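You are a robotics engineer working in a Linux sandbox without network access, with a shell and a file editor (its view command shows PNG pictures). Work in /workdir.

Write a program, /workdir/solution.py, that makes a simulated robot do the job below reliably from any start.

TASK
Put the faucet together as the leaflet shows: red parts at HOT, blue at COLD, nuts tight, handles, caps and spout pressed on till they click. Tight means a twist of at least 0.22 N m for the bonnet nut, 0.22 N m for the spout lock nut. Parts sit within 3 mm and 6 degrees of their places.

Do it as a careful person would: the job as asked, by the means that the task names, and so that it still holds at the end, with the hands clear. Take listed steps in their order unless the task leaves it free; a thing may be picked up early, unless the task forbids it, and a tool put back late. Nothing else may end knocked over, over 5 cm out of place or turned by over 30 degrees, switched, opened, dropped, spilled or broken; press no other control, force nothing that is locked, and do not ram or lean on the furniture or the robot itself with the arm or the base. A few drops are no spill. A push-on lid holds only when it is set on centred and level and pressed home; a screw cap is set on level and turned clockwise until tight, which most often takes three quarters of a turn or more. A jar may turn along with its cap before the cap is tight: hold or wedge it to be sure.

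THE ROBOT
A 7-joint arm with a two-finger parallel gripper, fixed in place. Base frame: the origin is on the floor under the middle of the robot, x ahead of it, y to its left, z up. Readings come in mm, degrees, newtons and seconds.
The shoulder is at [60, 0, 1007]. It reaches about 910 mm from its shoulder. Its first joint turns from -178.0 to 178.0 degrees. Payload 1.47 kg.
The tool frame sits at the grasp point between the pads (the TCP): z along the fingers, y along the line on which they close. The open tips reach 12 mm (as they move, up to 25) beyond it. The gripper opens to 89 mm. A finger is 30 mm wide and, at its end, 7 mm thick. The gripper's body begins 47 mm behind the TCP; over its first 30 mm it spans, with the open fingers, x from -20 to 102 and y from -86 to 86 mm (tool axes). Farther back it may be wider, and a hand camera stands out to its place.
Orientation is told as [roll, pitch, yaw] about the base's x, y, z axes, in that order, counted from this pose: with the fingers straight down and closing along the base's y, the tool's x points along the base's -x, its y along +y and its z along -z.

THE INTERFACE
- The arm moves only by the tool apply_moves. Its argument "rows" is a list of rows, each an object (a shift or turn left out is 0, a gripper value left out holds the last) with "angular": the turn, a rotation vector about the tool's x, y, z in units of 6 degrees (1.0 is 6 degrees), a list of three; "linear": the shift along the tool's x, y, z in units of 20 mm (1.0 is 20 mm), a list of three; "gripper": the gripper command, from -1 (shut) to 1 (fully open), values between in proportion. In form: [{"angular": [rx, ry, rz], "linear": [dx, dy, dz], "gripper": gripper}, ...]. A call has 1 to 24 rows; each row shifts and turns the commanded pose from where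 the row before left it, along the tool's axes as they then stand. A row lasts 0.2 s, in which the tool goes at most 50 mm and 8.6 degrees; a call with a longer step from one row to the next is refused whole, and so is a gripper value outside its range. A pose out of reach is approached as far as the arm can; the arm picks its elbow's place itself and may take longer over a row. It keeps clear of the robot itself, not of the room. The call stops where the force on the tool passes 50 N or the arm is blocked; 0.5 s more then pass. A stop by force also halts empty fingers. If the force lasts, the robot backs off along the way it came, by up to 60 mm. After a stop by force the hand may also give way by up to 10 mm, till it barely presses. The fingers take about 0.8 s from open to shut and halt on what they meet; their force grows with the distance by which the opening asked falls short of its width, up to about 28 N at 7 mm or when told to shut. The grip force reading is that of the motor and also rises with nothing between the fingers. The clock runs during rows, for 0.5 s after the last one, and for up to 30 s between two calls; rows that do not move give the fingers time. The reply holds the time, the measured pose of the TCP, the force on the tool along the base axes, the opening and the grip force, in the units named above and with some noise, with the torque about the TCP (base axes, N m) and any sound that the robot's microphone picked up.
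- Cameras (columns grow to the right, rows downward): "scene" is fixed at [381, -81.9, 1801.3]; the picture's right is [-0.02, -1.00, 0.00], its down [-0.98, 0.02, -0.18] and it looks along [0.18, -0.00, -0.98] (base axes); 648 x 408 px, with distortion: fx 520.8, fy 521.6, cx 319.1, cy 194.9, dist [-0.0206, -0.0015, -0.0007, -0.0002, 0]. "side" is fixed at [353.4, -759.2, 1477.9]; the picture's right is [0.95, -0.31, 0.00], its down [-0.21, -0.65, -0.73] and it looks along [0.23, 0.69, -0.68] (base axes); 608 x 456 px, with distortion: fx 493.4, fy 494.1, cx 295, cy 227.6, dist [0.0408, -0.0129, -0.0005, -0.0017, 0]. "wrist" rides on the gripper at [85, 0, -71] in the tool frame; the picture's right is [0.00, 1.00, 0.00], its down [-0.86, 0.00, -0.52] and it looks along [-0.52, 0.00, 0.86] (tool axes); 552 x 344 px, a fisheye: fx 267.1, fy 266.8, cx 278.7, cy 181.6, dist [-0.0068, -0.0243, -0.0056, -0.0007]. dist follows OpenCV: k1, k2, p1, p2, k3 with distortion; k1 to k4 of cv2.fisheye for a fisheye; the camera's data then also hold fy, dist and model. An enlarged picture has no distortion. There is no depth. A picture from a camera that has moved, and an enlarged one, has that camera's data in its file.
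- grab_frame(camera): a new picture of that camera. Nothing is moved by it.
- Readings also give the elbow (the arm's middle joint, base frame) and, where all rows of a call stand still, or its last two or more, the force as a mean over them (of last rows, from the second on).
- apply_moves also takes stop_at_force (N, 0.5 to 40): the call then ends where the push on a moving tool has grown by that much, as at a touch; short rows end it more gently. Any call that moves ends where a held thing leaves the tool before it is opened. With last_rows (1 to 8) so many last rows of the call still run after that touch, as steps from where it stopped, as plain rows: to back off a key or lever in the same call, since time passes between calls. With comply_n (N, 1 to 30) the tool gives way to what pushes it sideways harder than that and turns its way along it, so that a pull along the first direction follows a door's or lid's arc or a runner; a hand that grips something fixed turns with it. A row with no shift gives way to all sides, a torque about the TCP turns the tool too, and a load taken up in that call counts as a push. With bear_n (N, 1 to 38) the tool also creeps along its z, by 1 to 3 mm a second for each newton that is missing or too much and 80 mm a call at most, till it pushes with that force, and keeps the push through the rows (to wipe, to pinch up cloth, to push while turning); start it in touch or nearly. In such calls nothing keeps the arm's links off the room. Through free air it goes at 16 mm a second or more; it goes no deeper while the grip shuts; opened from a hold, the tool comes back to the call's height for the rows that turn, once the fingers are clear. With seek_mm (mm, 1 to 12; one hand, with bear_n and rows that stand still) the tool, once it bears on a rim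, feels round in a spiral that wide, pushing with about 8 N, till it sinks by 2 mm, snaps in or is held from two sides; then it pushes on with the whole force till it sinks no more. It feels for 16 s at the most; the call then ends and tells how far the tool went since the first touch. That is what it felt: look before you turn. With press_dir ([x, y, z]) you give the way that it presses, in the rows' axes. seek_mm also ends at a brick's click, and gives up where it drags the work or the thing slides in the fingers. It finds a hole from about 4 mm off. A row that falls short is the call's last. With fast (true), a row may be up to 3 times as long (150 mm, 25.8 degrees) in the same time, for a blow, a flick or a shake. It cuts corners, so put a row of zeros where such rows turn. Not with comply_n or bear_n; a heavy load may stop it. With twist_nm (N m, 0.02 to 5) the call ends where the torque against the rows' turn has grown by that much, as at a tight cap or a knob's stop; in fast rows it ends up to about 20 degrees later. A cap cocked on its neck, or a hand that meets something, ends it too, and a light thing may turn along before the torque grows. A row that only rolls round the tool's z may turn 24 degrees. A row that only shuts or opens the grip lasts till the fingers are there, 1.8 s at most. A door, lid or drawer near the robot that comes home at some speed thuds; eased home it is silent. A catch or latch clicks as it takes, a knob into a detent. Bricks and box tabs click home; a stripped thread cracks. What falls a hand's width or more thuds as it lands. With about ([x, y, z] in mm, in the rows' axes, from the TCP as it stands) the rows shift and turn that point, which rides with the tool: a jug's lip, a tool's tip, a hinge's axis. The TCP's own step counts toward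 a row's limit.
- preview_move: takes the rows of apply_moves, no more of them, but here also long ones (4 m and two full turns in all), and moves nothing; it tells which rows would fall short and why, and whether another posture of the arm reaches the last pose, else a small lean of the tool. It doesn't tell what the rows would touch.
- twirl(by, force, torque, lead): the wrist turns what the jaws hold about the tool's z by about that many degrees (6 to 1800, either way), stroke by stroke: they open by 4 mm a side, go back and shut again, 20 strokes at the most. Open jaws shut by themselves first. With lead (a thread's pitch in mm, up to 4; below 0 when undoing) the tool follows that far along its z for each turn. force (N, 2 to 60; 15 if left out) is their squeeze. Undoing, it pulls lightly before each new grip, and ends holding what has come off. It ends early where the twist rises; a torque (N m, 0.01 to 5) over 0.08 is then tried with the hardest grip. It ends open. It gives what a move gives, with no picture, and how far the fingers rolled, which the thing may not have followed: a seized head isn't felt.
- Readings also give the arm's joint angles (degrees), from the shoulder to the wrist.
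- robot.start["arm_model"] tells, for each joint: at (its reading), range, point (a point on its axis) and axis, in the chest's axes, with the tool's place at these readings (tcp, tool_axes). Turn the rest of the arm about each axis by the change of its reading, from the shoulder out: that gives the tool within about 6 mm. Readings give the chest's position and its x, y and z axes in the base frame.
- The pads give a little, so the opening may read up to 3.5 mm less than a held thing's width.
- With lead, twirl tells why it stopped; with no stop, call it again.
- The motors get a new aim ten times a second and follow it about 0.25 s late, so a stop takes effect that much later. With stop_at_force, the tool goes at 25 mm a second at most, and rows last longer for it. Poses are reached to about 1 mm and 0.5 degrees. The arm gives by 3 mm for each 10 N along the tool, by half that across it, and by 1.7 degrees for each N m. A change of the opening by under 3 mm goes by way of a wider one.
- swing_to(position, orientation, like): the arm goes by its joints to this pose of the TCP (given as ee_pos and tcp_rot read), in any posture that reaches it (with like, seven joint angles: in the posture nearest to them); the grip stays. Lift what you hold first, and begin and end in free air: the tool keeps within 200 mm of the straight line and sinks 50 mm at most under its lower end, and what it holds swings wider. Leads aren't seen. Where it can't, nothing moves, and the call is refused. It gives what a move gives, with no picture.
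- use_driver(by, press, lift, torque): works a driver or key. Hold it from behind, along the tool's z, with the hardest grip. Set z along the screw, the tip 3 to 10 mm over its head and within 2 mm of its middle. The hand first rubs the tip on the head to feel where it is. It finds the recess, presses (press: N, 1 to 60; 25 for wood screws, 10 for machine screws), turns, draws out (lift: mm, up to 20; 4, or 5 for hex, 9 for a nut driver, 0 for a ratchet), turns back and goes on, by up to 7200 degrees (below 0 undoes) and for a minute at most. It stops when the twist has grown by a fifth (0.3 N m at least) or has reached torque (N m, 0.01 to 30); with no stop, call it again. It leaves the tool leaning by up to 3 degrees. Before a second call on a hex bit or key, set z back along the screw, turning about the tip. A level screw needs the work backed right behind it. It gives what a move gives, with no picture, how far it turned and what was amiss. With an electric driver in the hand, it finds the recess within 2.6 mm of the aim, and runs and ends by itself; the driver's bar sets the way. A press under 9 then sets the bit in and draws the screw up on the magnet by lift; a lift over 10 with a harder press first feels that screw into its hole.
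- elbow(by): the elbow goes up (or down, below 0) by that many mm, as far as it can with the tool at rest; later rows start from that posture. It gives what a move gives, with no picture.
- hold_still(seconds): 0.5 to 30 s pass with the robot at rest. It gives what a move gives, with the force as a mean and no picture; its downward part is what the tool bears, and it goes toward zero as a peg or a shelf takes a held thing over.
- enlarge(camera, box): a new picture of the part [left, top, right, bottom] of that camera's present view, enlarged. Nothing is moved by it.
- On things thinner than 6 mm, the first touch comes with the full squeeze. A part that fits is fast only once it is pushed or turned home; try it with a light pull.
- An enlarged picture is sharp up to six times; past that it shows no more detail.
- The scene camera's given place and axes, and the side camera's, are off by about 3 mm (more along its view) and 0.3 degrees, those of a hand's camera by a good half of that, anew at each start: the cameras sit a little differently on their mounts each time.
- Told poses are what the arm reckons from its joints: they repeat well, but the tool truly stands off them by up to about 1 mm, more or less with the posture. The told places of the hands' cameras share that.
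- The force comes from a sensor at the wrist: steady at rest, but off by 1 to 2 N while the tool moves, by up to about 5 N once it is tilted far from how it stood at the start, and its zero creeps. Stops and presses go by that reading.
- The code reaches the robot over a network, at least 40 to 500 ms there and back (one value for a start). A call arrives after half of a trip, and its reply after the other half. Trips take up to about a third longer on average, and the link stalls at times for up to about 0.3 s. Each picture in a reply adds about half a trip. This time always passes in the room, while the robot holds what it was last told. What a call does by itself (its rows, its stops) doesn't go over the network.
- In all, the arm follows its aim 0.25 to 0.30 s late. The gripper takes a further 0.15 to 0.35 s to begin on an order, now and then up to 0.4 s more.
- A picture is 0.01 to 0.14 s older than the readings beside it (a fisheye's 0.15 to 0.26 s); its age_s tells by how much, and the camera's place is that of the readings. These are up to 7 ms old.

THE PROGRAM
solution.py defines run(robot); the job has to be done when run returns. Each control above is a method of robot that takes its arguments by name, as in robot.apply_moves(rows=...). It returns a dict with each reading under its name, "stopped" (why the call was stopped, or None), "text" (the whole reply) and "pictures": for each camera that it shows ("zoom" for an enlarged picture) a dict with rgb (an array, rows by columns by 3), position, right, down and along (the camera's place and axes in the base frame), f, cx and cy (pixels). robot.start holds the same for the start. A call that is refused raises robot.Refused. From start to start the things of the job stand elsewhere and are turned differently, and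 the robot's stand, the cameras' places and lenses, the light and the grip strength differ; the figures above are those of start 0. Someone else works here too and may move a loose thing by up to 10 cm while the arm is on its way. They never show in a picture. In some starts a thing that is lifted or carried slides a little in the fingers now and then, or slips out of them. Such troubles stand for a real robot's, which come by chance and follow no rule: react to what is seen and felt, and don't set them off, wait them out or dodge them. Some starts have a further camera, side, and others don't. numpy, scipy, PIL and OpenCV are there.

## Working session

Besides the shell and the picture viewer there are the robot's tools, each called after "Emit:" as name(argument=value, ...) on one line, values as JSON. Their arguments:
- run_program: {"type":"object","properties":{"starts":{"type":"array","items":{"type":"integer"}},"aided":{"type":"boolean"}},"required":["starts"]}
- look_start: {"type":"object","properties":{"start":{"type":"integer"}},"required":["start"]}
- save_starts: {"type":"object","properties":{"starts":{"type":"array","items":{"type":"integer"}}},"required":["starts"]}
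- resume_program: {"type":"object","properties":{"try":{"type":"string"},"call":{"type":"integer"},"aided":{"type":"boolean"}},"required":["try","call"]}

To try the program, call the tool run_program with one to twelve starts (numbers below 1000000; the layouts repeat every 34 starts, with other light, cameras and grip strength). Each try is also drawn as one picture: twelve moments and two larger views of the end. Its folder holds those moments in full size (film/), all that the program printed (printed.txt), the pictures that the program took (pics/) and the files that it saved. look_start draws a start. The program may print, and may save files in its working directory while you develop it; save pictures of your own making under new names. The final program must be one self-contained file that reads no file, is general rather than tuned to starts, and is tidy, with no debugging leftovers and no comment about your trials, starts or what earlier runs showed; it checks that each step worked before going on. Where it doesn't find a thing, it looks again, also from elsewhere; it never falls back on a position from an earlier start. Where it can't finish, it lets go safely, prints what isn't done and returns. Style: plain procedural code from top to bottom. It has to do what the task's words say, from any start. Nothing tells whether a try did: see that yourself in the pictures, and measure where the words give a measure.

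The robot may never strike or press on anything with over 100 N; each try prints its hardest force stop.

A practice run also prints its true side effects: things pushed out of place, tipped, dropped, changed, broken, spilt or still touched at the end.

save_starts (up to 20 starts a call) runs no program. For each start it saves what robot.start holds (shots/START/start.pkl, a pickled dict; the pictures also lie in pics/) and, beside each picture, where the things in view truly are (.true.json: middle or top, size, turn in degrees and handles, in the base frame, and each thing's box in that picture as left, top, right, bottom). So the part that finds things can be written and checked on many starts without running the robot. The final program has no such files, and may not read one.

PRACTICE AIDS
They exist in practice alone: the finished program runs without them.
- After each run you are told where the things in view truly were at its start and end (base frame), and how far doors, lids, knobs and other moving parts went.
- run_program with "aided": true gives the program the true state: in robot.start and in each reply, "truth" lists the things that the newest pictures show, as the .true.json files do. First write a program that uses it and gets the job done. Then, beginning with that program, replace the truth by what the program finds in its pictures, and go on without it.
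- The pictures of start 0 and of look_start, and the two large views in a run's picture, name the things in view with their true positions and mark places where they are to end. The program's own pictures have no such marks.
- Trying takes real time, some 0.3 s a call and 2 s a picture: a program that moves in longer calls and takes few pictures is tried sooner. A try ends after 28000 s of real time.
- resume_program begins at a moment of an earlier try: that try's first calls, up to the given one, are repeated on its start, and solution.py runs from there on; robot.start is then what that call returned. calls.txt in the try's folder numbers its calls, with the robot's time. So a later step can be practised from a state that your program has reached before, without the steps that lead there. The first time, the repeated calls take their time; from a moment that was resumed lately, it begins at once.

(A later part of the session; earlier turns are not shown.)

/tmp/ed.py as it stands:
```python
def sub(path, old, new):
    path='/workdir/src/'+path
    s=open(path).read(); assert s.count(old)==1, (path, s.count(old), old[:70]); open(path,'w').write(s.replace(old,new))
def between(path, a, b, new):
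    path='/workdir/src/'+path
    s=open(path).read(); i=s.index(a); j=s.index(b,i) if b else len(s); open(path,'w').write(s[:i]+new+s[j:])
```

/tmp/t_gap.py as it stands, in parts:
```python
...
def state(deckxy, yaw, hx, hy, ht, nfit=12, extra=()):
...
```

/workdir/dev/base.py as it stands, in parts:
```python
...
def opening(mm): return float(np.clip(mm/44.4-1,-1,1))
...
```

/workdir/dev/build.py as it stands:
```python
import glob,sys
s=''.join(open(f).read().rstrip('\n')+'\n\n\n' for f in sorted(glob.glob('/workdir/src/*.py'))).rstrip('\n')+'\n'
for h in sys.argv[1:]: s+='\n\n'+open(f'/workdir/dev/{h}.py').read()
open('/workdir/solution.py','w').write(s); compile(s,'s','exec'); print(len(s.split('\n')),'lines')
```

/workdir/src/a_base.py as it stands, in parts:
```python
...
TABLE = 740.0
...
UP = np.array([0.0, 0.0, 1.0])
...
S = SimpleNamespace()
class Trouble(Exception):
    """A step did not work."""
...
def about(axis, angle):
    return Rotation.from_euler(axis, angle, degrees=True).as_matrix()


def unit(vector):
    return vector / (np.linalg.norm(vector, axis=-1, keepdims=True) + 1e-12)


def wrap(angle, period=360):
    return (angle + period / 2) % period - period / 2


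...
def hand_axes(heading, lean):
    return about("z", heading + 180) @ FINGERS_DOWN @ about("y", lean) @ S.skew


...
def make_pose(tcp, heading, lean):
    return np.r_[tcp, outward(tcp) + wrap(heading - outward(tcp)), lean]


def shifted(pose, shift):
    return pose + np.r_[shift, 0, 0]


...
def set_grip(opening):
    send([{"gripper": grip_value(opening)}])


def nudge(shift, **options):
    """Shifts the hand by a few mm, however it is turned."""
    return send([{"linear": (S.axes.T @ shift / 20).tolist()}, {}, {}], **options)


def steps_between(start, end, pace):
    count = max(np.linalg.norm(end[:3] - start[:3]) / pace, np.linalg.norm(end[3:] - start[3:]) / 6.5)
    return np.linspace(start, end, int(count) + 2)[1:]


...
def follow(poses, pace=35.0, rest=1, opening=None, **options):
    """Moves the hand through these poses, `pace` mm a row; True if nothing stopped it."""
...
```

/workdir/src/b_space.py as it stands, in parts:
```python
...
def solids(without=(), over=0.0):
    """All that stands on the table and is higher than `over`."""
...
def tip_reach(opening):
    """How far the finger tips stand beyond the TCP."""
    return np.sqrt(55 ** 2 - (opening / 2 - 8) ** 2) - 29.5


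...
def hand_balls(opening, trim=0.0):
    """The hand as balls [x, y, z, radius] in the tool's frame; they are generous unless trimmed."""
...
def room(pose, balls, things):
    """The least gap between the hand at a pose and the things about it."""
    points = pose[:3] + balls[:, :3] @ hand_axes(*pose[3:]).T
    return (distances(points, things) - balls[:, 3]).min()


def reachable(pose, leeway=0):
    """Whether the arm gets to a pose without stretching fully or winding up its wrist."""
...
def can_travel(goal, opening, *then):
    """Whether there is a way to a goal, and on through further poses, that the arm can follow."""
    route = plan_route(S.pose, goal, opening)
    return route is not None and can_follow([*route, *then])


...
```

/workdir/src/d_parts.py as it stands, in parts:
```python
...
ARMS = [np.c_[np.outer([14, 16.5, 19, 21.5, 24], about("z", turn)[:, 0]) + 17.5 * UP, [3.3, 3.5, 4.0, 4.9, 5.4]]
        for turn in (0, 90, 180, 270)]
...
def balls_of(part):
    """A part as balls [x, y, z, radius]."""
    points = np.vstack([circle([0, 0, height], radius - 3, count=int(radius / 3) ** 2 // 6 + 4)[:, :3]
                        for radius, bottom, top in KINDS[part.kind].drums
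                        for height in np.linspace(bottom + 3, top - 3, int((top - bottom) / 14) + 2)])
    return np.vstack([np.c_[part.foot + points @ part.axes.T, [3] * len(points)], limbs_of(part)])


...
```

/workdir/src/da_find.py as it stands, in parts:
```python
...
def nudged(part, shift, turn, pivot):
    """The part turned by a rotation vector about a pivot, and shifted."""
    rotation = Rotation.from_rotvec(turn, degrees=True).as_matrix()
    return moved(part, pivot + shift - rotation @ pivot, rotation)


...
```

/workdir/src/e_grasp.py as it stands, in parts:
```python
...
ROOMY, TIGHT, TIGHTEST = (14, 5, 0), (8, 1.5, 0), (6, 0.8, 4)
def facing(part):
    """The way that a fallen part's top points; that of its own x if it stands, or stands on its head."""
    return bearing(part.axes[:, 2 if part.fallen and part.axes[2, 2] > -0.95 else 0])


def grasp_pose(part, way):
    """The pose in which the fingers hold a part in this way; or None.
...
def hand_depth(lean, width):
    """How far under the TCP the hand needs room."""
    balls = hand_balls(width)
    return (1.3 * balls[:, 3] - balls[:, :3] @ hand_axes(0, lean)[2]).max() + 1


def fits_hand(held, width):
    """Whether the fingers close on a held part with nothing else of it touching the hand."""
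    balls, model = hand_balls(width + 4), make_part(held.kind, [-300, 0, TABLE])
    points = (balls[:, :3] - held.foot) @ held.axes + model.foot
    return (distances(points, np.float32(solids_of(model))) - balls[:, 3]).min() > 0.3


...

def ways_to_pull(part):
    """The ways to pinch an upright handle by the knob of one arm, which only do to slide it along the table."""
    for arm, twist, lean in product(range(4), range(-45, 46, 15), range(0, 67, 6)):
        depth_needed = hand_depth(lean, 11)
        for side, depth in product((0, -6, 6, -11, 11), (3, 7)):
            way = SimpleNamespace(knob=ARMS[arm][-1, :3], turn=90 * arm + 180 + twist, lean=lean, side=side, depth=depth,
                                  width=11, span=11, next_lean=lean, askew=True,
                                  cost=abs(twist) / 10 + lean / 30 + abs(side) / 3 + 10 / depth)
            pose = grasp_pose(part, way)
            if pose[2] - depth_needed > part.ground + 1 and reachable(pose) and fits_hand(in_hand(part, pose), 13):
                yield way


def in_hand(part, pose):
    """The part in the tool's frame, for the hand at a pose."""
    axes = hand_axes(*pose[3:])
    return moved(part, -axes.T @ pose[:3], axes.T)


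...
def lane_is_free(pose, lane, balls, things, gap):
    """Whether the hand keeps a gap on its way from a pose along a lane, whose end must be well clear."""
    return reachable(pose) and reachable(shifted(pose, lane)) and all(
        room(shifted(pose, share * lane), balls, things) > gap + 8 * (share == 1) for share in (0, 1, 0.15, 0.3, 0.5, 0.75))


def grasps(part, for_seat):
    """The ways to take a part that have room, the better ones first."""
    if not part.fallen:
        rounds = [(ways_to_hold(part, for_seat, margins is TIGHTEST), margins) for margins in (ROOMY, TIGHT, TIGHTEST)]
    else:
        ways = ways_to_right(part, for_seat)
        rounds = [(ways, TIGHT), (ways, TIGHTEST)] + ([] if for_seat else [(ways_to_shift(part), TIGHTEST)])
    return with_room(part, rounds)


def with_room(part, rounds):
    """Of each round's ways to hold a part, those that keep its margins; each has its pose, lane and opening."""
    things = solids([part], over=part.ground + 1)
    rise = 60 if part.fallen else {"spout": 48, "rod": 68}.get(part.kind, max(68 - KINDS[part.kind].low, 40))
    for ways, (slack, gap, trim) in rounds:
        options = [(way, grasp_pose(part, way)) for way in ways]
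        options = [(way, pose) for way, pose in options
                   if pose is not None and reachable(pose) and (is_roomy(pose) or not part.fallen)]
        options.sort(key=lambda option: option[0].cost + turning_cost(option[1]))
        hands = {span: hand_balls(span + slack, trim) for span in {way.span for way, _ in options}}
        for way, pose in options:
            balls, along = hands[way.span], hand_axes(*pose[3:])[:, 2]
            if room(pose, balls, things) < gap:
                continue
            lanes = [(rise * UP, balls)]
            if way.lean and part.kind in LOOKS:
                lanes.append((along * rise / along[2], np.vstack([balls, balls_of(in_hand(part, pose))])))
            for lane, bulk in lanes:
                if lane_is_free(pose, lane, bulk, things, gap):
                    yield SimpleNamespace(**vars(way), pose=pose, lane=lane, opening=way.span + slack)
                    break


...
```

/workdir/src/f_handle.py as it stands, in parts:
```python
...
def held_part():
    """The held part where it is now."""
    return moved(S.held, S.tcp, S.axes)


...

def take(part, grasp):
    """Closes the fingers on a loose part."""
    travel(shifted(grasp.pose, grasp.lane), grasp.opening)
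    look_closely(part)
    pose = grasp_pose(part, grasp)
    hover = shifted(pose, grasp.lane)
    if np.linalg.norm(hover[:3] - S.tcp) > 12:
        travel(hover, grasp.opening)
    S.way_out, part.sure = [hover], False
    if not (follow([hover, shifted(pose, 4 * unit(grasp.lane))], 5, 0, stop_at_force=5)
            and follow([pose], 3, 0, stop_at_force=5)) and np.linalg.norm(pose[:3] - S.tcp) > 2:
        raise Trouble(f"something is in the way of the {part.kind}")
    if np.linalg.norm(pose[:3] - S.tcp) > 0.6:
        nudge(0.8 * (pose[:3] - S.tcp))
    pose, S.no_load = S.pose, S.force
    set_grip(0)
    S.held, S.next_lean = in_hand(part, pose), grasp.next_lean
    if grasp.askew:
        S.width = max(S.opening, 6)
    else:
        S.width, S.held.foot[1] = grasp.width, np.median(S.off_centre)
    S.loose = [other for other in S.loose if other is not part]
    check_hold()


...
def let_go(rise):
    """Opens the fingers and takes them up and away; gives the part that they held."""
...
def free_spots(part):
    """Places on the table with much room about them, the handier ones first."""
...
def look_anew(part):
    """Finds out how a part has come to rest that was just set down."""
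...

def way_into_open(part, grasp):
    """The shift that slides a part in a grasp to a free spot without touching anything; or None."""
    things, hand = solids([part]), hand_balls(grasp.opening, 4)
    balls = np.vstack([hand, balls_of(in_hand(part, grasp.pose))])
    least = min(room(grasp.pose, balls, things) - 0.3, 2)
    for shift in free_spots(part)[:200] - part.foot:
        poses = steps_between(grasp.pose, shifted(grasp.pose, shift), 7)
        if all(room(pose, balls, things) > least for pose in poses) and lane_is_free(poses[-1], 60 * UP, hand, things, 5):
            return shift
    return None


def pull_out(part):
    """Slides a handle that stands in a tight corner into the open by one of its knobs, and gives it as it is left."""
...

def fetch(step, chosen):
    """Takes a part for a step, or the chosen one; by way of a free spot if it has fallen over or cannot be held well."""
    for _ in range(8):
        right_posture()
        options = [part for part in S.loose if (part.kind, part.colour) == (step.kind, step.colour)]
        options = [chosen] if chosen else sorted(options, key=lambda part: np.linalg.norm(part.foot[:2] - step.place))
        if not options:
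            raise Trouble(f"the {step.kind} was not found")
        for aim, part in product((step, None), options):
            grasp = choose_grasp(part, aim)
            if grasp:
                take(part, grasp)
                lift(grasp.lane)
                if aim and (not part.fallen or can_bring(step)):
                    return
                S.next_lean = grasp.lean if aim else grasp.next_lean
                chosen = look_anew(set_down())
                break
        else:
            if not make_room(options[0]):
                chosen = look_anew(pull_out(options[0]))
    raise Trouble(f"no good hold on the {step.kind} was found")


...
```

```bash
cd /workdir; cat > /tmp/e2.py <<'E'
exec(open('/tmp/ed.py').read())
between('f_handle.py','    for grasp in islice(with_room(','    raise Trouble(f"there is no room to take the {part.kind}")','''    for margins in (ROOMY, TIGHT, TIGHTEST):
        for grasp in islice(with_room(part, [(ways, margins)]), 12):
            shift, hover = way_into_open(part, grasp), shifted(grasp.pose, grasp.lane)
            if shift is not None and can_travel(hover, grasp.opening, grasp.pose, shifted(grasp.pose, shift)):
                take(part, grasp)
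                follow([shifted(S.pose, shift + UP)], 5, 0, stop_at_force=8)
                part = let_go(60)
                part.ground, part.sure = TABLE, False
                return part
''')
E
python3 /tmp/e2.py; python3 dev/build.py hooks; grep -n "take\b\|'take'\|let_go" dev/hooks.py | head
```

```text
2203 lines
62:_wrap('take', before=lambda p, g: _log(' pick', p.kind, p.foot, 'pose', g.pose, 'side', g.side, 'slack', round(g.opening - g.width), *([_desc(p), 'depth', g.depth, 'hold', (g.width, g.height, g.offset), 'next', g.next_lean] if p.fallen else [])),
```

Emit:
run_program(starts=[28,31])

```text
start 28: the program ran to its end; ended at 1194 s after 434 calls; force stops 0; side effects: none; picture: runs/078_start28/film.png
truly, at the start (base frame, mm): base ring middle [359.0, 260.0, 744.0], turned -155.0 degrees; base ring middle [446.0, 137.0, 744.0], turned -174.0 degrees; base ring middle [750.0, 45.0, 744.0], turned 8.0 degrees; red cartridge middle [392.0, 312.0, 771.0], turned -120.0 degrees; tall trim bell middle [359.0, 398.0, 757.0], turned -96.0 degrees; blue cartridge middle [537.0, 327.0, 771.0], turned 175.0 degrees; tall trim bell middle [626.0, 58.0, 757.0], turned 45.0 degrees; low spout collar middle [605.0, 182.0, 751.0], turned -40.0 degrees; lift rod middle [491.0, 534.0, 805.0], turned -45.0 degrees; bonnet nut middle [492.0, 242.0, 751.0], turned 149.0 degrees; cross handle middle [498.0, 453.0, 753.0], turned -57.0 degrees; red index cap middle [444.0, 305.0, 747.0], turned -98.0 degrees; bonnet nut middle [566.0, 118.0, 751.0], turned -51.0 degrees; cross handle middle [749.0, 192.0, 753.0], turned -142.0 degrees; blue index cap middle [679.0, 109.0, 747.0], turned 155.0 degrees; spout lock nut middle [552.0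, 263.0, 746.0], turned 130.0 degrees
truly, at the end (base frame, mm): base ring middle [553.0, 386.0, 802.0], turned -158.0 degrees; base ring middle [625.0, 314.0, 802.0], turned -165.0 degrees; base ring middle [698.0, 243.0, 802.0], turned 25.0 degrees; red cartridge middle [553.0, 386.0, 829.0], turned -124.0 degrees; tall trim bell middle [553.0, 387.0, 823.0], turned -111.0 degrees; blue cartridge middle [697.0, 243.0, 829.0], turned 161.0 degrees; tall trim bell middle [697.0, 243.0, 823.0], turned 60.0 degrees; low spout collar middle [626.0, 315.0, 817.0], turned -30.0 degrees; lift rod middle [491.0, 534.0, 805.0], turned -45.0 degrees; bonnet nut middle [554.0, 387.0, 823.0], turned 138.0 degrees; cross handle middle [554.0, 387.0, 859.0], turned -43.0 degrees; red index cap middle [444.0, 305.0, 747.0], turned -98.0 degrees; bonnet nut middle [698.0, 243.0, 823.0], turned -63.0 degrees; cross handle middle [755.0, 201.0, 753.0], turned -162.0 degrees; blue index cap middle [651.0, 84.0, 747.0], turned 165.0 degrees; spout lock nut middle [626.0, 315.0, 812.0], turned 119.0 degrees
handle at COLD: the handle is not in the fingers
handle at COLD: there is no room to take the handle
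handle at COLD: there is no room to take the handle
handle at COLD: there is no room to take the handle
handle at COLD: there is no room to take the handle
handle at COLD: there is no room to take the handle
handle at COLD: there is no room to take the handle
handle at COLD: there is no room to take the handle
Not done: handle at COLD; red cap at HOT; blue cap at COLD; rod in its hole; spout on the middle post

start 31: the program ran to its end; ended at 1261 s after 569 calls; force stops 0; side effects: none; picture: runs/078_start31/film.png
truly, at the start (base frame, mm): base ring middle [224.0, -402.0, 744.0], turned 109.0 degrees; base ring middle [314.0, -436.0, 744.0], turned 56.0 degrees; base ring middle [2.0, -692.0, 744.0], turned -47.0 degrees; red cartridge middle [570.0, -520.0, 771.0], turned 42.0 degrees; tall trim bell middle [356.0, -298.0, 757.0], turned 85.0 degrees; blue cartridge middle [375.0, -384.0, 771.0], turned -158.0 degrees; tall trim bell middle [99.0, -669.0, 757.0], turned -140.0 degrees; low spout collar middle [206.0, -602.0, 751.0], turned -133.0 degrees; lift rod middle [534.0, -491.0, 805.0], turned -135.0 degrees; bonnet nut middle [203.0, -487.0, 751.0], turned 30.0 degrees; cross handle middle [418.0, -452.0, 753.0], turned -63.0 degrees; red index cap middle [337.0, -498.0, 747.0], turned -93.0 degrees; bonnet nut middle [121.0, -542.0, 751.0], turned 154.0 degrees; cross handle middle [182.0, -738.0, 753.0], turned -101.0 degrees; blue index cap middle [155.0, -631.0, 747.0], turned -160.0 degrees; spout lock nut middle [277.0, -525.0, 746.0], turned -150.0 degrees
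truly, at the end (base frame, mm): base ring middle [315.0, -626.0, 802.0], turned 108.0 degrees; base ring middle [387.0, -555.0, 802.0], turned 56.0 degrees; base ring middle [243.0, -698.0, 802.0], turned -27.0 degrees; red cartridge middle [386.0, -553.0, 829.0], turned 26.0 degrees; tall trim bell middle [386.0, -554.0, 823.0], turned 72.0 degrees; blue cartridge middle [242.0, -698.0, 829.0], turned 73.0 degrees; tall trim bell middle [242.0, -697.0, 823.0], turned -123.0 degrees; low spout collar middle [315.0, -627.0, 817.0], turned -125.0 degrees; lift rod middle [341.0, -653.0, 813.0], turned -155.0 degrees; bonnet nut middle [387.0, -554.0, 823.0], turned 23.0 degrees; cross handle middle [386.0, -554.0, 859.0], turned -45.0 degrees; red index cap middle [386.0, -554.0, 874.0], turned -90.0 degrees; bonnet nut middle [243.0, -698.0, 823.0], turned 7.0 degrees; cross handle middle [243.0, -698.0, 859.0], turned -136.0 degrees; blue index cap middle [243.0, -698.0, 874.0], turned -155.0 degrees; spout lock nut middle [315.0, -626.0, 812.0], turned -161.0 degrees
handle at COLD: the arm was stopped on its way
The faucet is put together.
```

```bash
cd /workdir; grep -n "STEP handle at COLD" runs/078_start28/log.txt | head -3; awk '/STEP handle at COLD/{f=1} f' runs/078_start28/log.txt | cut -c1-200 | head -42; echo ......; awk '/STEP handle at COLD/{f=1} /STEP red cap/{f=0} f' runs/078_start31/log.txt | cut -c1-200 | head -40
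```

```text
133:   912  == STEP handle at COLD real 713 calls 221
151:  1027  == STEP handle at COLD real 802 calls 255
157:  1058  == STEP handle at COLD real 827 calls 264
   912  == STEP handle at COLD real 713 calls 221
   912   pick cap [-106.9 -183.5  740. ] pose [-107.2 -184.4  767.   -15.     0. ] side 0 slack 14
   916     fit 59 look_closely cap at [-107.3 -182.8  740. ] d [-0.4 -0.3  0. ] rot [0. 0. 0.] share 1.00 n 40
   925   picked open 17.1 grip 24.9 held [ 0.3 -0.9 26.7] j [7.2, 44.2, 3.7, 87.0, -3.8, 48.6, -17.4]
   937   set down blue cap mid [-144.9 -180.2  747. ] tilt 0 facing 8 under 740.0 score 0.97 pose [-145.2 -181.3  832.6   -6.5    0.4] j [2.8, 32.2, 6.3, 95.6, -4.0, 52.0, -28.0]
   955   identify 60 blue cap mid [-144.9 -180.2  747. ] tilt 0 facing 8 under 740.0 score 0.97 -> blue cap mid [-144.7 -180.1  747. ] tilt 0 facing 13 under 740.0 score 0.88 13s
   955   pick handle [  -0.2 -173.9  740. ] pose [ -32.2 -178.   779.9   37.2    0. ] side 11 slack 8
   962     fit 61 look_closely handle at [   0.3 -174.3  740. ] d [ 0.5 -0.4  0. ] rot [0.  0.  0.6] share 0.88 n 111
   971     ~ ['stopped in row 1: the held thing left the tool; the commanded pose is now the measured one'] F [-0.4 -0.8  0. ] open 0.0 pose [ -30.8 -177.7  779.    37.9    0.2]
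   971  !! take Trouble the handle is not in the fingers | pose [ -30.8 -177.7  779.    37.9    0.2] open 0.0
   982     fit 62 seen_on_mate handle at [  -0.3 -101.4  846.3] d [-0.3  0.2  0.3] rot [0. 0. 1.] share 0.18 n 112
   988     fit 63 seen_on_mate handle at [  -0.1 -101.6  859. ] d [-0.1 -0.   1. ] rot [0.  0.  1.6] share 0.14 n 112
   993     fit 64 seen_on_mate handle at [  -0.2 -101.9  857.8] d [-0.2 -0.3  1.8] rot [ 0.   0.  -0.3] share 0.15 n 112
  1013   finds [('handle', [12, -172, 753], 0, 0.84), ('handle', [11, -172, 753], 0, 0.74)] missing [('handle', None)] real 784
  1027   identify 65  handle mid [  11.5 -172.   753. ] tilt 0 facing 63 under 740.0 score 0.84 ->  handle mid [  10.  -171.1  753. ] tilt 0 facing 62 under 740.0 score 0.65 18s
  1027   finds [] missing [] real 802
  1027   finds [] missing [] real 802
  1027  survey [('rod', [61, 250, 744], 0.6), ('spout', [55, -250, 748], 0.6), ('cap', [-135, 122, 740], 0.95), ('cap', [-145, -180, 740], 0.88), ('handle', [10, -171, 740], 0.65)] missing []
  1027  == STEP handle at COLD real 802 calls 255
  1027  !! install Trouble there is no room to take the handle | pose [ 10.7 -85.4 869.6 -88.9  29.8] open 88.8
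  1058   finds [] missing [] real 827
  1058   finds [] missing [] real 827
  1058   finds [] missing [] real 827
  1058  survey [('rod', [61, 250, 744], 0.6), ('spout', [55, -250, 748], 0.6), ('cap', [-135, 122, 740], 0.95), ('cap', [-145, -180, 740], 0.88), ('handle', [10, -171, 740], 0.65)] missing []
  1058  == STEP handle at COLD real 827 calls 264
  1058  !! install Trouble there is no room to take the handle | pose [  -0.9 -216.7 1017.8  -32.6   18.1] open 88.8
  1084   finds [] missing [] real 848
  1084   finds [] missing [] real 848
  1084   finds [] missing [] real 848
  1084  survey [('rod', [61, 250, 744], 0.6), ('spout', [55, -250, 748], 0.6), ('cap', [-135, 122, 740], 0.95), ('cap', [-145, -180, 740], 0.88), ('handle', [10, -171, 740], 0.65)] missing []
  1084  == STEP handle at COLD real 848 calls 273
  1084  !! install Trouble there is no room to take the handle | pose [  -0.5 -216.3 1017.6  -32.4   18. ] open 88.8
  1110   finds [] missing [] real 868
  1110   finds [] missing [] real 868
  1110   finds [] missing [] real 868
  1110  survey [('rod', [61, 250, 744], 0.6), ('spout', [55, -250, 748], 0.6), ('cap', [-135, 122, 740], 0.95), ('cap', [-145, -180, 740], 0.88), ('handle', [10, -171, 740], 0.65)] missing []
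  1110  == STEP handle at COLD real 868 calls 282
  1110  !! install Trouble there is no room to take the handle | pose [  -0.9 -217.4 1016.2  -32.7   18. ] open 88.8
  1136   finds [] missing [] real 890
  1136   finds [] missing [] real 890
  1136   finds [] missing [] real 890
  1136  survey [('rod', [61, 250, 744], 0.6), ('spout', [55, -250, 748], 0.6), ('cap', [-135, 122, 740], 0.95), ('cap', [-145, -180, 740], 0.88), ('handle', [10, -171, 740], 0.65)] missing []
......
   824  == STEP handle at COLD real 668 calls 238
   824   pick handle [ -13.8 -173.1  740. ] pose [ -49.8 -189.8  772.5    5.3   48. ] side 0 slack 14
   828     fit 63 look_closely handle at [ -14.4 -172.8  740. ] d [0.4 0.3 0. ] rot [ 0.  0. -1.] share 0.78 n 73
   835   picked open 10.1 grip 27.2 held [  0.4 -13.2  49.4] j [-101.4, 53.2, 17.5, 84.3, 63.3, 26.0, -108.1]
   836     ~ ['stopped in row 4: the held thing left the tool; the commanded pose is now the measured one'] F [ 0.4 -0.6 -0.3] open 0.0 pose [ -58.4 -188.1  770.7    4.4   47.8]
   848   identify 64  handle mid [ -22.6 -172.2  750.8] tilt 0 facing 34 under 737.8 score 0.82 ->  handle mid [  -9.7 -172.9  753. ] tilt 0 facing 33 under 740.0 score 0.64 13s
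   848   pick handle [  -9.7 -172.9  740. ] pose [ -45.5 -197.6  768.7   32.8   60. ] side 0 slack 8
   859     fit 65 look_closely handle at [  -9.5 -172.9  740. ] d [ 0.2 -0.   0. ] rot [ 0.   0.  -0.9] share 0.82 n 112
   869   picked open 10.1 grip 27.9 held [-3.2 -1.9 52.2] j [-105.9, 74.1, 17.3, 50.3, 49.6, 64.4, -113.7]
   896   identify 66  handle mid [-145.4 -181.1  754. ] tilt 0 facing 32 under 741.0 score 0.64 ->  handle mid [-143.8 -180.9  753. ] tilt 0 facing 32 under 740.0 score 0.57 16s
   896   pick handle [-143.8 -180.9  740. ] pose [-145.4 -181.9  770.3  -12.9    6. ] side 0 slack 14
   905     fit 67 look_closely handle at [-144.6 -180.6  740. ] d [0.2 0.3 0. ] rot [0.  0.  0.4] share 0.87 n 112
   912   picked open 43.1 grip 27.8 held [-2.1 -1.3 30.2] j [-71.5, 47.7, -22.6, 85.1, 26.7, 47.5, -46.7]
   919     fit 68 fitted handle at [-24.9 -76.1 874.1] d [-0.4  0.4 -0. ] rot [-0.1  1.5  0. ] share 0.90 n 111
   919     fit 69 measure_mate stem at [  -0.4 -101.2  798. ] d [-0.4  0.4  0. ] rot [0. 0. 0.] share 0.77 n 52
   923    settle miss [ 0.1  0.3  2.2 -0.1 -0.2] pose [  -0.8 -102.   891.8  -45.2    4.2]
   924    lower 4 gap 9.5 F [ 0.6 -1.3 -0.8] xy [   0.3 -101.8] 
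   930     fit 70 fitted handle at [-24.1 -77.7 873.9] d [0.2 0.3 0.2] rot [ 0.   0.1 -0. ] share 0.88 n 112
   930     fit 71 measure_mate stem at [  -0.1 -101.2  798. ] d [-0.1  0.4  0. ] rot [0. 0. 0.] share 0.85 n 52
   936    settle miss [0.2 0.6 0.1 0.4 0.1] pose [  -0.5 -101.7  892.   -45.2    4.2]
   937    lower 4 gap 12.6 F [ 0.7 -2.4 -1.6] xy [   0.1 -102.2] 
   943     fit 72 fitted handle at [-23.8 -77.3 874.3] d [ 0.5 -0.3  0.3] rot [0.6 3.2 0. ] share 0.85 n 112
   943     fit 73 measure_mate stem at [  -0.4 -101.2  798. ] d [-0.4  0.4  0. ] rot [0. 0. 0.] share 0.87 n 52
   944     ~ ['out of reach, approached as far as the arm can: row 4 (row 4: the arm is stretched; short by 5.0 mm and 0.0 degrees)'] F [ 0.3 -1.3 -0.8] open 42.8 pose [ -5.5 -98.  903.9 -45.3   0.9]
   945     ~ ['out of reach, approached as far as the arm can: row 2 (row 2: the arm is stretched; short by 5.0 mm and 0.0 degrees)'] F [ 0.2 -0.9 -0.5] open 42.8 pose [ -4.7 -99.  903.7 -45.2   1.1]
   947     ~ ['out of reach, approached as far as the arm can: row 1 (row 1: the arm is stretched; short by 5.0 mm and 0.0 degrees)'] F [ 0.2 -0.8 -0.4] open 42.8 pose [  -4.  -100.2  893.4  -45.2    
   948    settle miss [-3.   1.2 -0.8 -0.   0. ] pose [  -1.1 -101.8  892.2  -45.2    1. ]
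   949    lower 4 gap 14.1 F [ 0.4 -0.8  0.7] xy [ -3.8 -99.6] 
   950     ~ ['out of reach, approached as far as the arm can: row 1 (row 1: the arm is stretched; short by 5.0 mm and 0.0 degrees)'] F [ 0.2 -1.2  0.7] open 42.8 pose [  -2.9 -100.8  890.9  -45.2    
   951     ~ ['out of reach, approached as far as the arm can: row 1 (row 1: the arm is stretched; short by 12.0 mm and 0.0 degrees)'] F [ 0.3 -1.  -0.6] open 42.8 pose [ -4.3 -99.9 901.1 -45.2   1.1]
   951  !! install Trouble the arm was stopped on its way | pose [ -4.3 -99.9 901.1 -45.2   1.1] open 42.8
   965   set down  handle mid [-145.9  -49.3  753.8] tilt 1 facing 12 under 740.7 score 0.57 pose [-145.6  -50.8  837.6  -33.     0.9] j [-80.4, 26.5, 2.5, 103.9, -1.5, 48.8, 0.9]
   978   finds [('handle', [-145, -49, 753], 0, 0.79), ('handle', [-146, -48, 753], 0, 0.75)] missing [('handle', None)] real 799
   992   identify 74  handle mid [-144.6  -49.1  753. ] tilt 0 facing 11 under 740.0 score 0.79 ->  handle mid [-145.4  -48.9  753. ] tilt 0 facing 12 under 740.0 score 0.55 16s
   992   finds [] missing [] real 815
   992   finds [] missing [] real 815
   992  survey [('rod', [60, 250, 744], 0.6), ('spout', [55, -250, 748], 0.6), ('cap', [-109, -117, 740], 0.97), ('cap', [-75, 105, 740], 0.94), ('handle', [-145, -49, 740], 0.55)] missing []
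   992  == STEP handle at COLD real 815 calls 310
   992   pick handle [-145.4  -48.9  740. ] pose [-147.1  -49.1  770.3  -32.6    6. ] side 0 slack 14
  1002     fit 75 look_closely handle at [-145.5  -48.2  740. ] d [-0.1 -0.3  0. ] rot [ 0.   0.  -0.3] share 0.89 n 112
```

```bash
cd /workdir; cat > /tmp/t_gap5.py <<'E'
exec(open('/tmp/t_gap.py').read().split("if __name__")[0])
hb=hand_balls(17,4)
def opts(h):
    things = solids([h], over=741); things=things[(np.abs(things[:,1]+170)<130)|(things[:,3]>100)]; out=[]
    for arm in range(4):
        a=facing(h)+90*arm
        if not 150<a%360<290: continue
        knob=h.foot+about('z',a)@[23.5,0,17.5]
        for twist,lean in product(range(-45,46,15),range(-12,79,6)):
            heading=wrap(a+180+twist); ax=hand_axes(heading,lean); dn=hand_depth(lean,11)
            for side,depth in ((0,10),(-5,10),(5,10),(0,6),(-5,6),(5,6),(-9,6),(9,6),(-10,5),(10,5)):
                p=make_pose(knob-ax@[side,0,tip_reach(11)-depth],heading,lean)
                if not reachable(p) or p[2]-dn<741: continue
                r=room(p,hb,things)
                if r>0.3 and fits_hand(in_hand(h,p),12): out.append((min(depth,15-abs(side)),round(float(r),1),int(a%360),twist,lean,side,depth))
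    out.sort(key=lambda o:-o[0]-min(o[1],3)+abs(o[3])/30); return out
for x,y in ((0,-174),(10,-171.5),(-14,-173)):
  for t in (-7,5,20,35,50,62,75):
    o=opts(state((626,315),45,x,y,t)); print(x,t,len(o),o[:3])
E
time python3 /tmp/t_gap5.py; grep -n "def set_grip" -A12 src/a_base.py; grep -n "call\|955\|95[0-9]\." runs/078_start28/calls.txt | head -5; awk '$2>950 && $2<975' runs/078_start28/calls.txt
```

```text
0 -7 4 [(5, 1.9, 173, 30, 0, 10, 5), (5, 1.3, 173, 30, -6, 10, 5), (5, 1.1, 173, 30, 6, 10, 5)]
0 5 50 [(6, 1.1, 185, 0, 6, 5, 6), (6, 1.1, 185, 0, 6, 9, 6), (6, 1.5, 185, 15, 12, 9, 6)]
0 20 49 [(10, 2.8, 200, 0, 0, 5, 10), (10, 2.4, 200, 0, 66, -5, 10), (10, 2.8, 200, 15, -6, 5, 10)]
0 35 18 [(10, 5.6, 215, 0, 66, -5, 10), (10, 3.3, 215, 15, -6, 5, 10), (10, 1.8, 215, 15, 0, 5, 10)]
0 50 4 [(6, 5.6, 230, -15, 66, -5, 6), (6, 1.8, 230, -15, 66, -9, 6), (5, 6.7, 230, -30, 66, -10, 5)]
0 62 0 []
0 75 0 []
10 -7 2 [(5, 1.0, 173, 30, 0, 10, 5), (5, 0.4, 173, 30, 6, 10, 5)]
10 5 12 [(5, 4.6, 275, 30, -12, 10, 5), (6, 0.9, 185, 15, 0, 9, 6), (5, 1.9, 185, 15, 0, 10, 5)]
10 20 36 [(10, 1.2, 200, 0, 0, 5, 10), (10, 0.9, 200, 0, 6, 5, 10), (10, 0.6, 200, -15, 0, 5, 10)]
10 35 11 [(10, 1.2, 215, 0, 0, 5, 10), (6, 6.6, 215, -15, 66, -5, 6), (6, 4.1, 215, -15, 66, -9, 6)]
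10 50 2 [(6, 0.6, 230, -15, 66, -5, 6), (5, 0.5, 230, -30, 66, -10, 5)]
10 62 0 []
10 75 0 []
-14 -7 20 [(6, 0.9, 173, 15, 0, 9, 6), (5, 1.9, 173, 15, 0, 10, 5), (5, 2.3, 263, 30, -12, 10, 5)]
-14 5 44 [(6, 1.9, 275, 15, -12, 9, 6), (6, 0.9, 185, 0, 0, 5, 6), (6, 0.9, 185, 0, 0, 9, 6)]
-14 20 74 [(10, 2.8, 200, 0, -6, 5, 10), (10, 2.7, 200, 0, 0, 5, 10), (10, 2.7, 200, 15, -6, 5, 10)]
-14 35 26 [(10, 4.0, 215, 0, -6, 5, 10), (10, 8.5, 215, 0, 66, -5, 10), (10, 1.4, 215, -15, -6, 5, 10)]
-14 50 6 [(6, 10.6, 230, -15, 66, -5, 6), (6, 6.8, 230, -15, 66, -9, 6), (6, 2.5, 230, -15, 60, -5, 6)]
-14 62 5 [(10, 2.6, 242, -15, -6, 5, 10), (6, 5.6, 242, -15, 66, -5, 6), (6, 1.6, 242, -15, 66, -9, 6)]
-14 75 12 [(5, 4.7, 255, 30, -12, 10, 5), (5, 1.5, 165, 15, 6, 10, 5), (5, 1.9, 165, 30, 0, 10, 5)]
118:def set_grip(opening):
119-    send([{"gripper": grip_value(opening)}])
120-
121-
122-def nudge(shift, **options):
123-    """Shifts the hand by a few mm, however it is turned."""
124-    return send([{"linear": (S.axes.T @ shift / 20).tolist()}, {}, {}], **options)
125-
126-
127-def steps_between(start, end, pace):
128-    count = max(np.linalg.norm(end[:3] - start[:3]) / pace, np.linalg.norm(end[3:] - start[3:]) / 6.5)
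129-    return np.linspace(start, end, int(count) + 2)[1:]
130-
280:280 950.1 s preview_move
281:281 954.7 s apply_moves
282:282 955.3 s enlarge
283:283 959.2 s preview_move
280 950.1 s preview_move
281 954.7 s apply_moves
282 955.3 s enlarge
283 959.2 s preview_move
284 962.1 s apply_moves
285 962.5 s enlarge
286 966.3 s apply_moves
287 967.6 s apply_moves
288 969.4 s apply_moves
289 971.2 s apply_moves
290 973.1 s hold_still
291 974.8 s apply_moves
real	0m6.426s
user	0m6.400s
sys	0m0.091s
```

```bash
cd /workdir; cat > /tmp/e3.py <<'E'
exec(open('/tmp/ed.py').read())
between('e_grasp.py','def ways_to_pull(part):','def in_hand(part, pose):','''def ways_round_knob(part, firm):
    """The ways to get the fingers round a knob of an upright handle: firmly, or else just far enough to push it."""
    twists, sides, depths = (0, -15, 15), (0, -5, 5, -8, 8), (10, 7)
    if not firm:
        twists, sides, depths = range(-45, 46, 15), (0, -6, 6, -11, 11), (5, 2)
    ways = []
    for twist, lean, side, depth in product(twists, range(-12, 73, 6), sides, depths):
        way = SimpleNamespace(knob=ARMS[0][-1, :3], turn=180 + twist, twist=twist, lean=lean, side=side, depth=depth,
                              width=11, span=11, next_lean=lean, askew=True,
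                              cost=abs(twist) / 15 + abs(lean) / 30 + abs(side) / 4 + 20 / depth)
        pose = grasp_pose(part, way)
        if pose[2] - hand_depth(lean, 11) > part.ground + 1 and fits_hand(in_hand(part, pose), 12):
            ways += [SimpleNamespace(**{**vars(way), "knob": ARMS[arm][-1, :3], "turn": way.turn + 90 * arm})
                     for arm in range(4)]
    return ways


''')
sub('e_grasp.py','    return with_room(part, rounds)','    return with_room(part, rounds, solids([part], over=part.ground + 1))')
sub('e_grasp.py','def with_room(part, rounds):','def with_room(part, rounds, things):')
sub('e_grasp.py','''each has its pose, lane and opening."""
    things = solids([part], over=part.ground + 1)
''','''each has its pose, lane and opening."""
''')
sub('f_handle.py','''def take(part, grasp):
    """Closes the fingers on a loose part."""
''','''def reach_for(part, grasp):
    """Brings the open fingers round a loose part."""
''')
sub('f_handle.py','''        nudge(0.8 * (pose[:3] - S.tcp))
    pose, S.no_load''','''        nudge(0.8 * (pose[:3] - S.tcp))


def take(part, grasp):
    """Closes the fingers on a loose part."""
    reach_for(part, grasp)
    pose, S.no_load''')
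between('f_handle.py','def way_into_open(part, grasp):','def fetch(step, chosen):','''def knob_grasps(handle, ways, things):
    for margins in (ROOMY, TIGHT, TIGHTEST):
        yield from islice(with_room(handle, [(ways, margins)], things), 12)


def can_shift(grasp, shift, load, things):
    """Whether the hand can go from a grasp along the table by a shift, with a load of balls, and leave from there."""
    hand, end = hand_balls(grasp.opening, 4), shifted(grasp.pose, shift)
    balls = np.vstack([hand, load])
    least = min(room(grasp.pose, balls, things) - 0.5, 1)
    return all(room(pose, balls, things) > least for pose in steps_between(grasp.pose, end, 7)) \\
        and lane_is_free(end, grasp.lane, hand, things, 0.5)


def slide_out(handle, things):
    """Slides a handle by a knob to a free spot, and gives it as it is left; None if no knob can be held firmly."""
    shifts = free_spots(handle)[:200] - handle.foot
    for grasp in knob_grasps(handle, ways_round_knob(handle, True), things):
        load = balls_of(in_hand(handle, grasp.pose))
        shift = next((shift for shift in shifts if can_shift(grasp, shift, load, things)), None)
        if shift is not None and \\
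                can_travel(shifted(grasp.pose, grasp.lane), grasp.opening, grasp.pose, shifted(grasp.pose, shift)):
            take(handle, grasp)
            follow([shifted(S.pose, shift + UP)], 5, 0, stop_at_force=8)
            left = held_part()
            set_grip(grasp.opening)
            S.held, S.way_out, left.ground, left.sure = None, [], TABLE, False
            S.loose.append(left)
            follow([shifted(S.pose, grasp.lane)], 12)
            return left
    return None


def turn_out(handle, things):
    """Pushes a handle round by a knob till one can be held firmly, and gives it as it is left; None if it cannot be."""
    firm, slight = ways_round_knob(handle, True), ways_round_knob(handle, False)
    turned = {turn: nudged(handle, 0, turn * UP, handle.foot) for turn in range(-60, 61, 12) if turn}
    chances = {turn: len(list(with_room(turned[turn], [(firm, TIGHTEST)], things))) for turn in turned}
    for turn in sorted(filter(chances.get, turned), key=lambda turn: abs(turn) / 10 - min(chances[turn], 15)):
        for grasp in knob_grasps(handle, [way for way in slight if abs(way.twist - turn) <= 45], things):
            shift = (turned[turn].axes - handle.axes) @ grasp.knob
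            shift += unit(shift) * (grasp.opening - grasp.width) / 2
            if can_shift(grasp, shift, np.zeros((0, 4)), things) and \\
                    can_travel(shifted(grasp.pose, grasp.lane), grasp.opening, grasp.pose, shifted(grasp.pose, shift)):
                reach_for(handle, grasp)
                follow([shifted(S.pose, shift)], 2, 0, stop_at_force=5)
                follow([shifted(S.pose, -2 * unit(shift)), shifted(S.pose, grasp.lane - 2 * unit(shift))], 5)
                handle.axes, S.way_out = turned[turn].axes, []
                return handle
    return None


def work_free(part):
    """Works a handle that stands in a tight corner toward the open, and gives it as it is seen then."""
    if part.kind == "handle" and not part.fallen:
        things = solids([part], over=part.ground + 1)
        left = slide_out(part, things) or turn_out(part, things)
        if left:
            return look_anew(left)
    raise Trouble(f"there is no room to take the {part.kind}")


''')
sub('f_handle.py','chosen = look_anew(pull_out(options[0]))','chosen = work_free(options[0])')
E
python3 /tmp/e3.py; cat > /tmp/t_gap6.py <<'E'
exec(open('/tmp/t_gap.py').read().split("if __name__")[0])
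class Done(Exception): pass
def take(p,g): raise Done(f'slide o{g.opening} tw{g.twist} l{g.lean} s{g.side} d{g.depth}')
def reach_for(p,g):
    import inspect; f=inspect.currentframe().f_back.f_locals
    raise Done(f"turn {f['turn']} ({f['chances'][f['turn']]}) o{g.opening} tw{g.twist} l{g.lean} s{g.side} d{g.depth}")
def plan(h):
    t=time.time()
    try: work_free(h)
    except (Done,Trouble) as e: return f'{e} [{time.time()-t:.0f}s]'
cases=[((626,315),45,0,-174,-7),((315,-626),-45,-14,-173,-56),((626,315),45,10,-171.1,62),((626,315),45,0,-174,17),((626,315),45,0,-174,29),((626,315),45,0,-174,62),((626,315),45,0,-174,75),((315,-626),-45,-14,-173,-7),((315,-626),-45,-14,-173,62),((315,-626),-45,-14,-173,17)]
for c in cases[int(sys.argv[1])::2]: print(c,plan(state(*c)),flush=True)
E
(timeout 100 python3 /tmp/t_gap6.py 0 & timeout 100 python3 /tmp/t_gap6.py 1; wait); grep -n "def nudged" -A8 src/*.py; grep -n "def identify" -A45 src/da_find.py
```

```text
((626, 315), 45, 0, -174, -7) turn 24 (19) o19 tw0 l60 s-11 d2 [3s]
((315, -626), -45, -14, -173, -56) slide o17 tw0 l60 s-8 d10 [5s]
((626, 315), 45, 0, -174, 17) slide o19 tw15 l66 s-5 d7 [0s]
((626, 315), 45, 10, -171.1, 62) there is no room to take the handle [3s]
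((626, 315), 45, 0, -174, 29) slide o19 tw0 l66 s-5 d10 [0s]
((626, 315), 45, 0, -174, 62) turn -24 (11) o19 tw-30 l66 s0 d2 [3s]
((626, 315), 45, 0, -174, 75) turn 36 (19) o19 tw15 l60 s-11 d2 [3s]
((315, -626), -45, -14, -173, -7) turn 24 (21) o19 tw0 l18 s6 d2 [2s]
((315, -626), -45, -14, -173, 62) turn -36 (18) o19 tw-45 l66 s0 d2 [2s]
((315, -626), -45, -14, -173, 17) slide o19 tw0 l24 s5 d7 [0s]
src/da_find.py:14:def nudged(part, shift, turn, pivot):
src/da_find.py-15-    """The part turned by a rotation vector about a pivot, and shifted."""
src/da_find.py-16-    rotation = Rotation.from_rotvec(turn, degrees=True).as_matrix()
src/da_find.py-17-    return moved(part, pivot + shift - rotation @ pivot, rotation)
src/da_find.py-18-
src/da_find.py-19-
src/da_find.py-20-def refine(part, pairs, spread=None, reaches=(2.5, 1.2), axes=np.eye(3), pivot=None):
src/da_find.py-21-    """The part, moved so that its outlines fit their views, and how well they fit.
src/da_find.py-22-
225:def identify(find, wanted):
226-    """Looks at a find from three sides; gives the one of the wanted parts that it is, as it lies, or None."""
227-    middle, size, looks = middle_of(find), KINDS[find.kind].size, []
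228-    screens, options = solids([find], over=find.ground + 5), []
229-    for turn in (-100, 0, 100):
230-        look_at(middle, 185 + size, turn, 30, screens)
231-        view = zoom(around(middle, 1.25 * size + 18))
232-        view.gleam = gleam_of(view, middle)
233-        looks.append((view, edge_field(view, middle, 1.2)))
234-    places = places_about(middle, 10 + size / 2.5, 1.2 + size / 80, find.ground)
235-    for name, colour in [item for item in wanted if item[0] == find.kind or item[0] in LOOKS]:
236-        for rest, raised in [(rest, 0) for rest in KINDS[name].rests] + PROPPED * (name in LOOKS):
237-            for guess in best_rests(name, colour, places + raised * UP, rest, looks, 2 if name in LOOKS else 4):
238-                guess.ground = find.ground
239-                options.append(judged(guess, looks, screens, 0.06 * ((rest, raised) in PROPPED)))
240-    if find.kind not in LOOKS and not at_home(find) and max(option.score for option in options) < 0.56:
241-        guesses = leaning_rods(find, looks) if find.kind == "rod" else leaning_spouts(find, looks, screens)
242-        options += [judged(guess, looks, screens, 0.06) for guess in guesses]
243-    part = max(options, key=lambda option: option.score)
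244-    part.fallen = part.axes[2, 2] < 0.985
245-    part.foot[2] += max(part.ground - underside(part), 0)
246-    if not part.fallen and underside(part) < part.ground + 2:
247-        part.foot[2], part.axes = part.ground, about("z", bearing(part.axes[:, 0]))
248-    return part if part.score > 0.47 else None
249-
250-
251-def places_about(middle, span, step=2.0, height=TABLE):
252-    return level_grid(*[np.arange(-span, span, step) + at for at in middle[:2]], height).reshape(-1, 3)
253-
254-
255-def free_places(middle, span):
256-    """Places about a middle at which no known thing stands: on the table, on the deck and in the rack."""
257-    on_deck = level_grid(np.arange(-42, 55, 2.0), np.arange(-142, 143, 2.0), DECK).reshape(-1, 3)
258-    feet = np.vstack([places_about(middle, span), on_deck])
259-    feet = feet[(feet[:, 0] > -275) & (np.abs(feet[:, 1]) < 350)]
260-    feet = np.vstack([feet[distances(feet + 6 * UP, solids()) > 5], S.rack_holes])
261-    return feet[np.abs(feet - middle)[:, :2].max(axis=1) < span]
262-
263-
264-def stand_outlines(part, eye):
265-    """The edges of the lift rod and of its rack, or of the spout and of its peg."""
266-    if part.kind == "spout":
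267-        bend = tube(spout_curve(np.linspace(20, 160, 24)), 10, (eye - part.foot) @ part.axes)
268-        lines = bend, circle([0, 0, 0], 23.9, -125, 125, 40)
269-    else:
270-        corners = np.array([(18.5, -22, 18), (-128, -22, 18), (-128, 22, 18), (18.5, 22, 18)])
```

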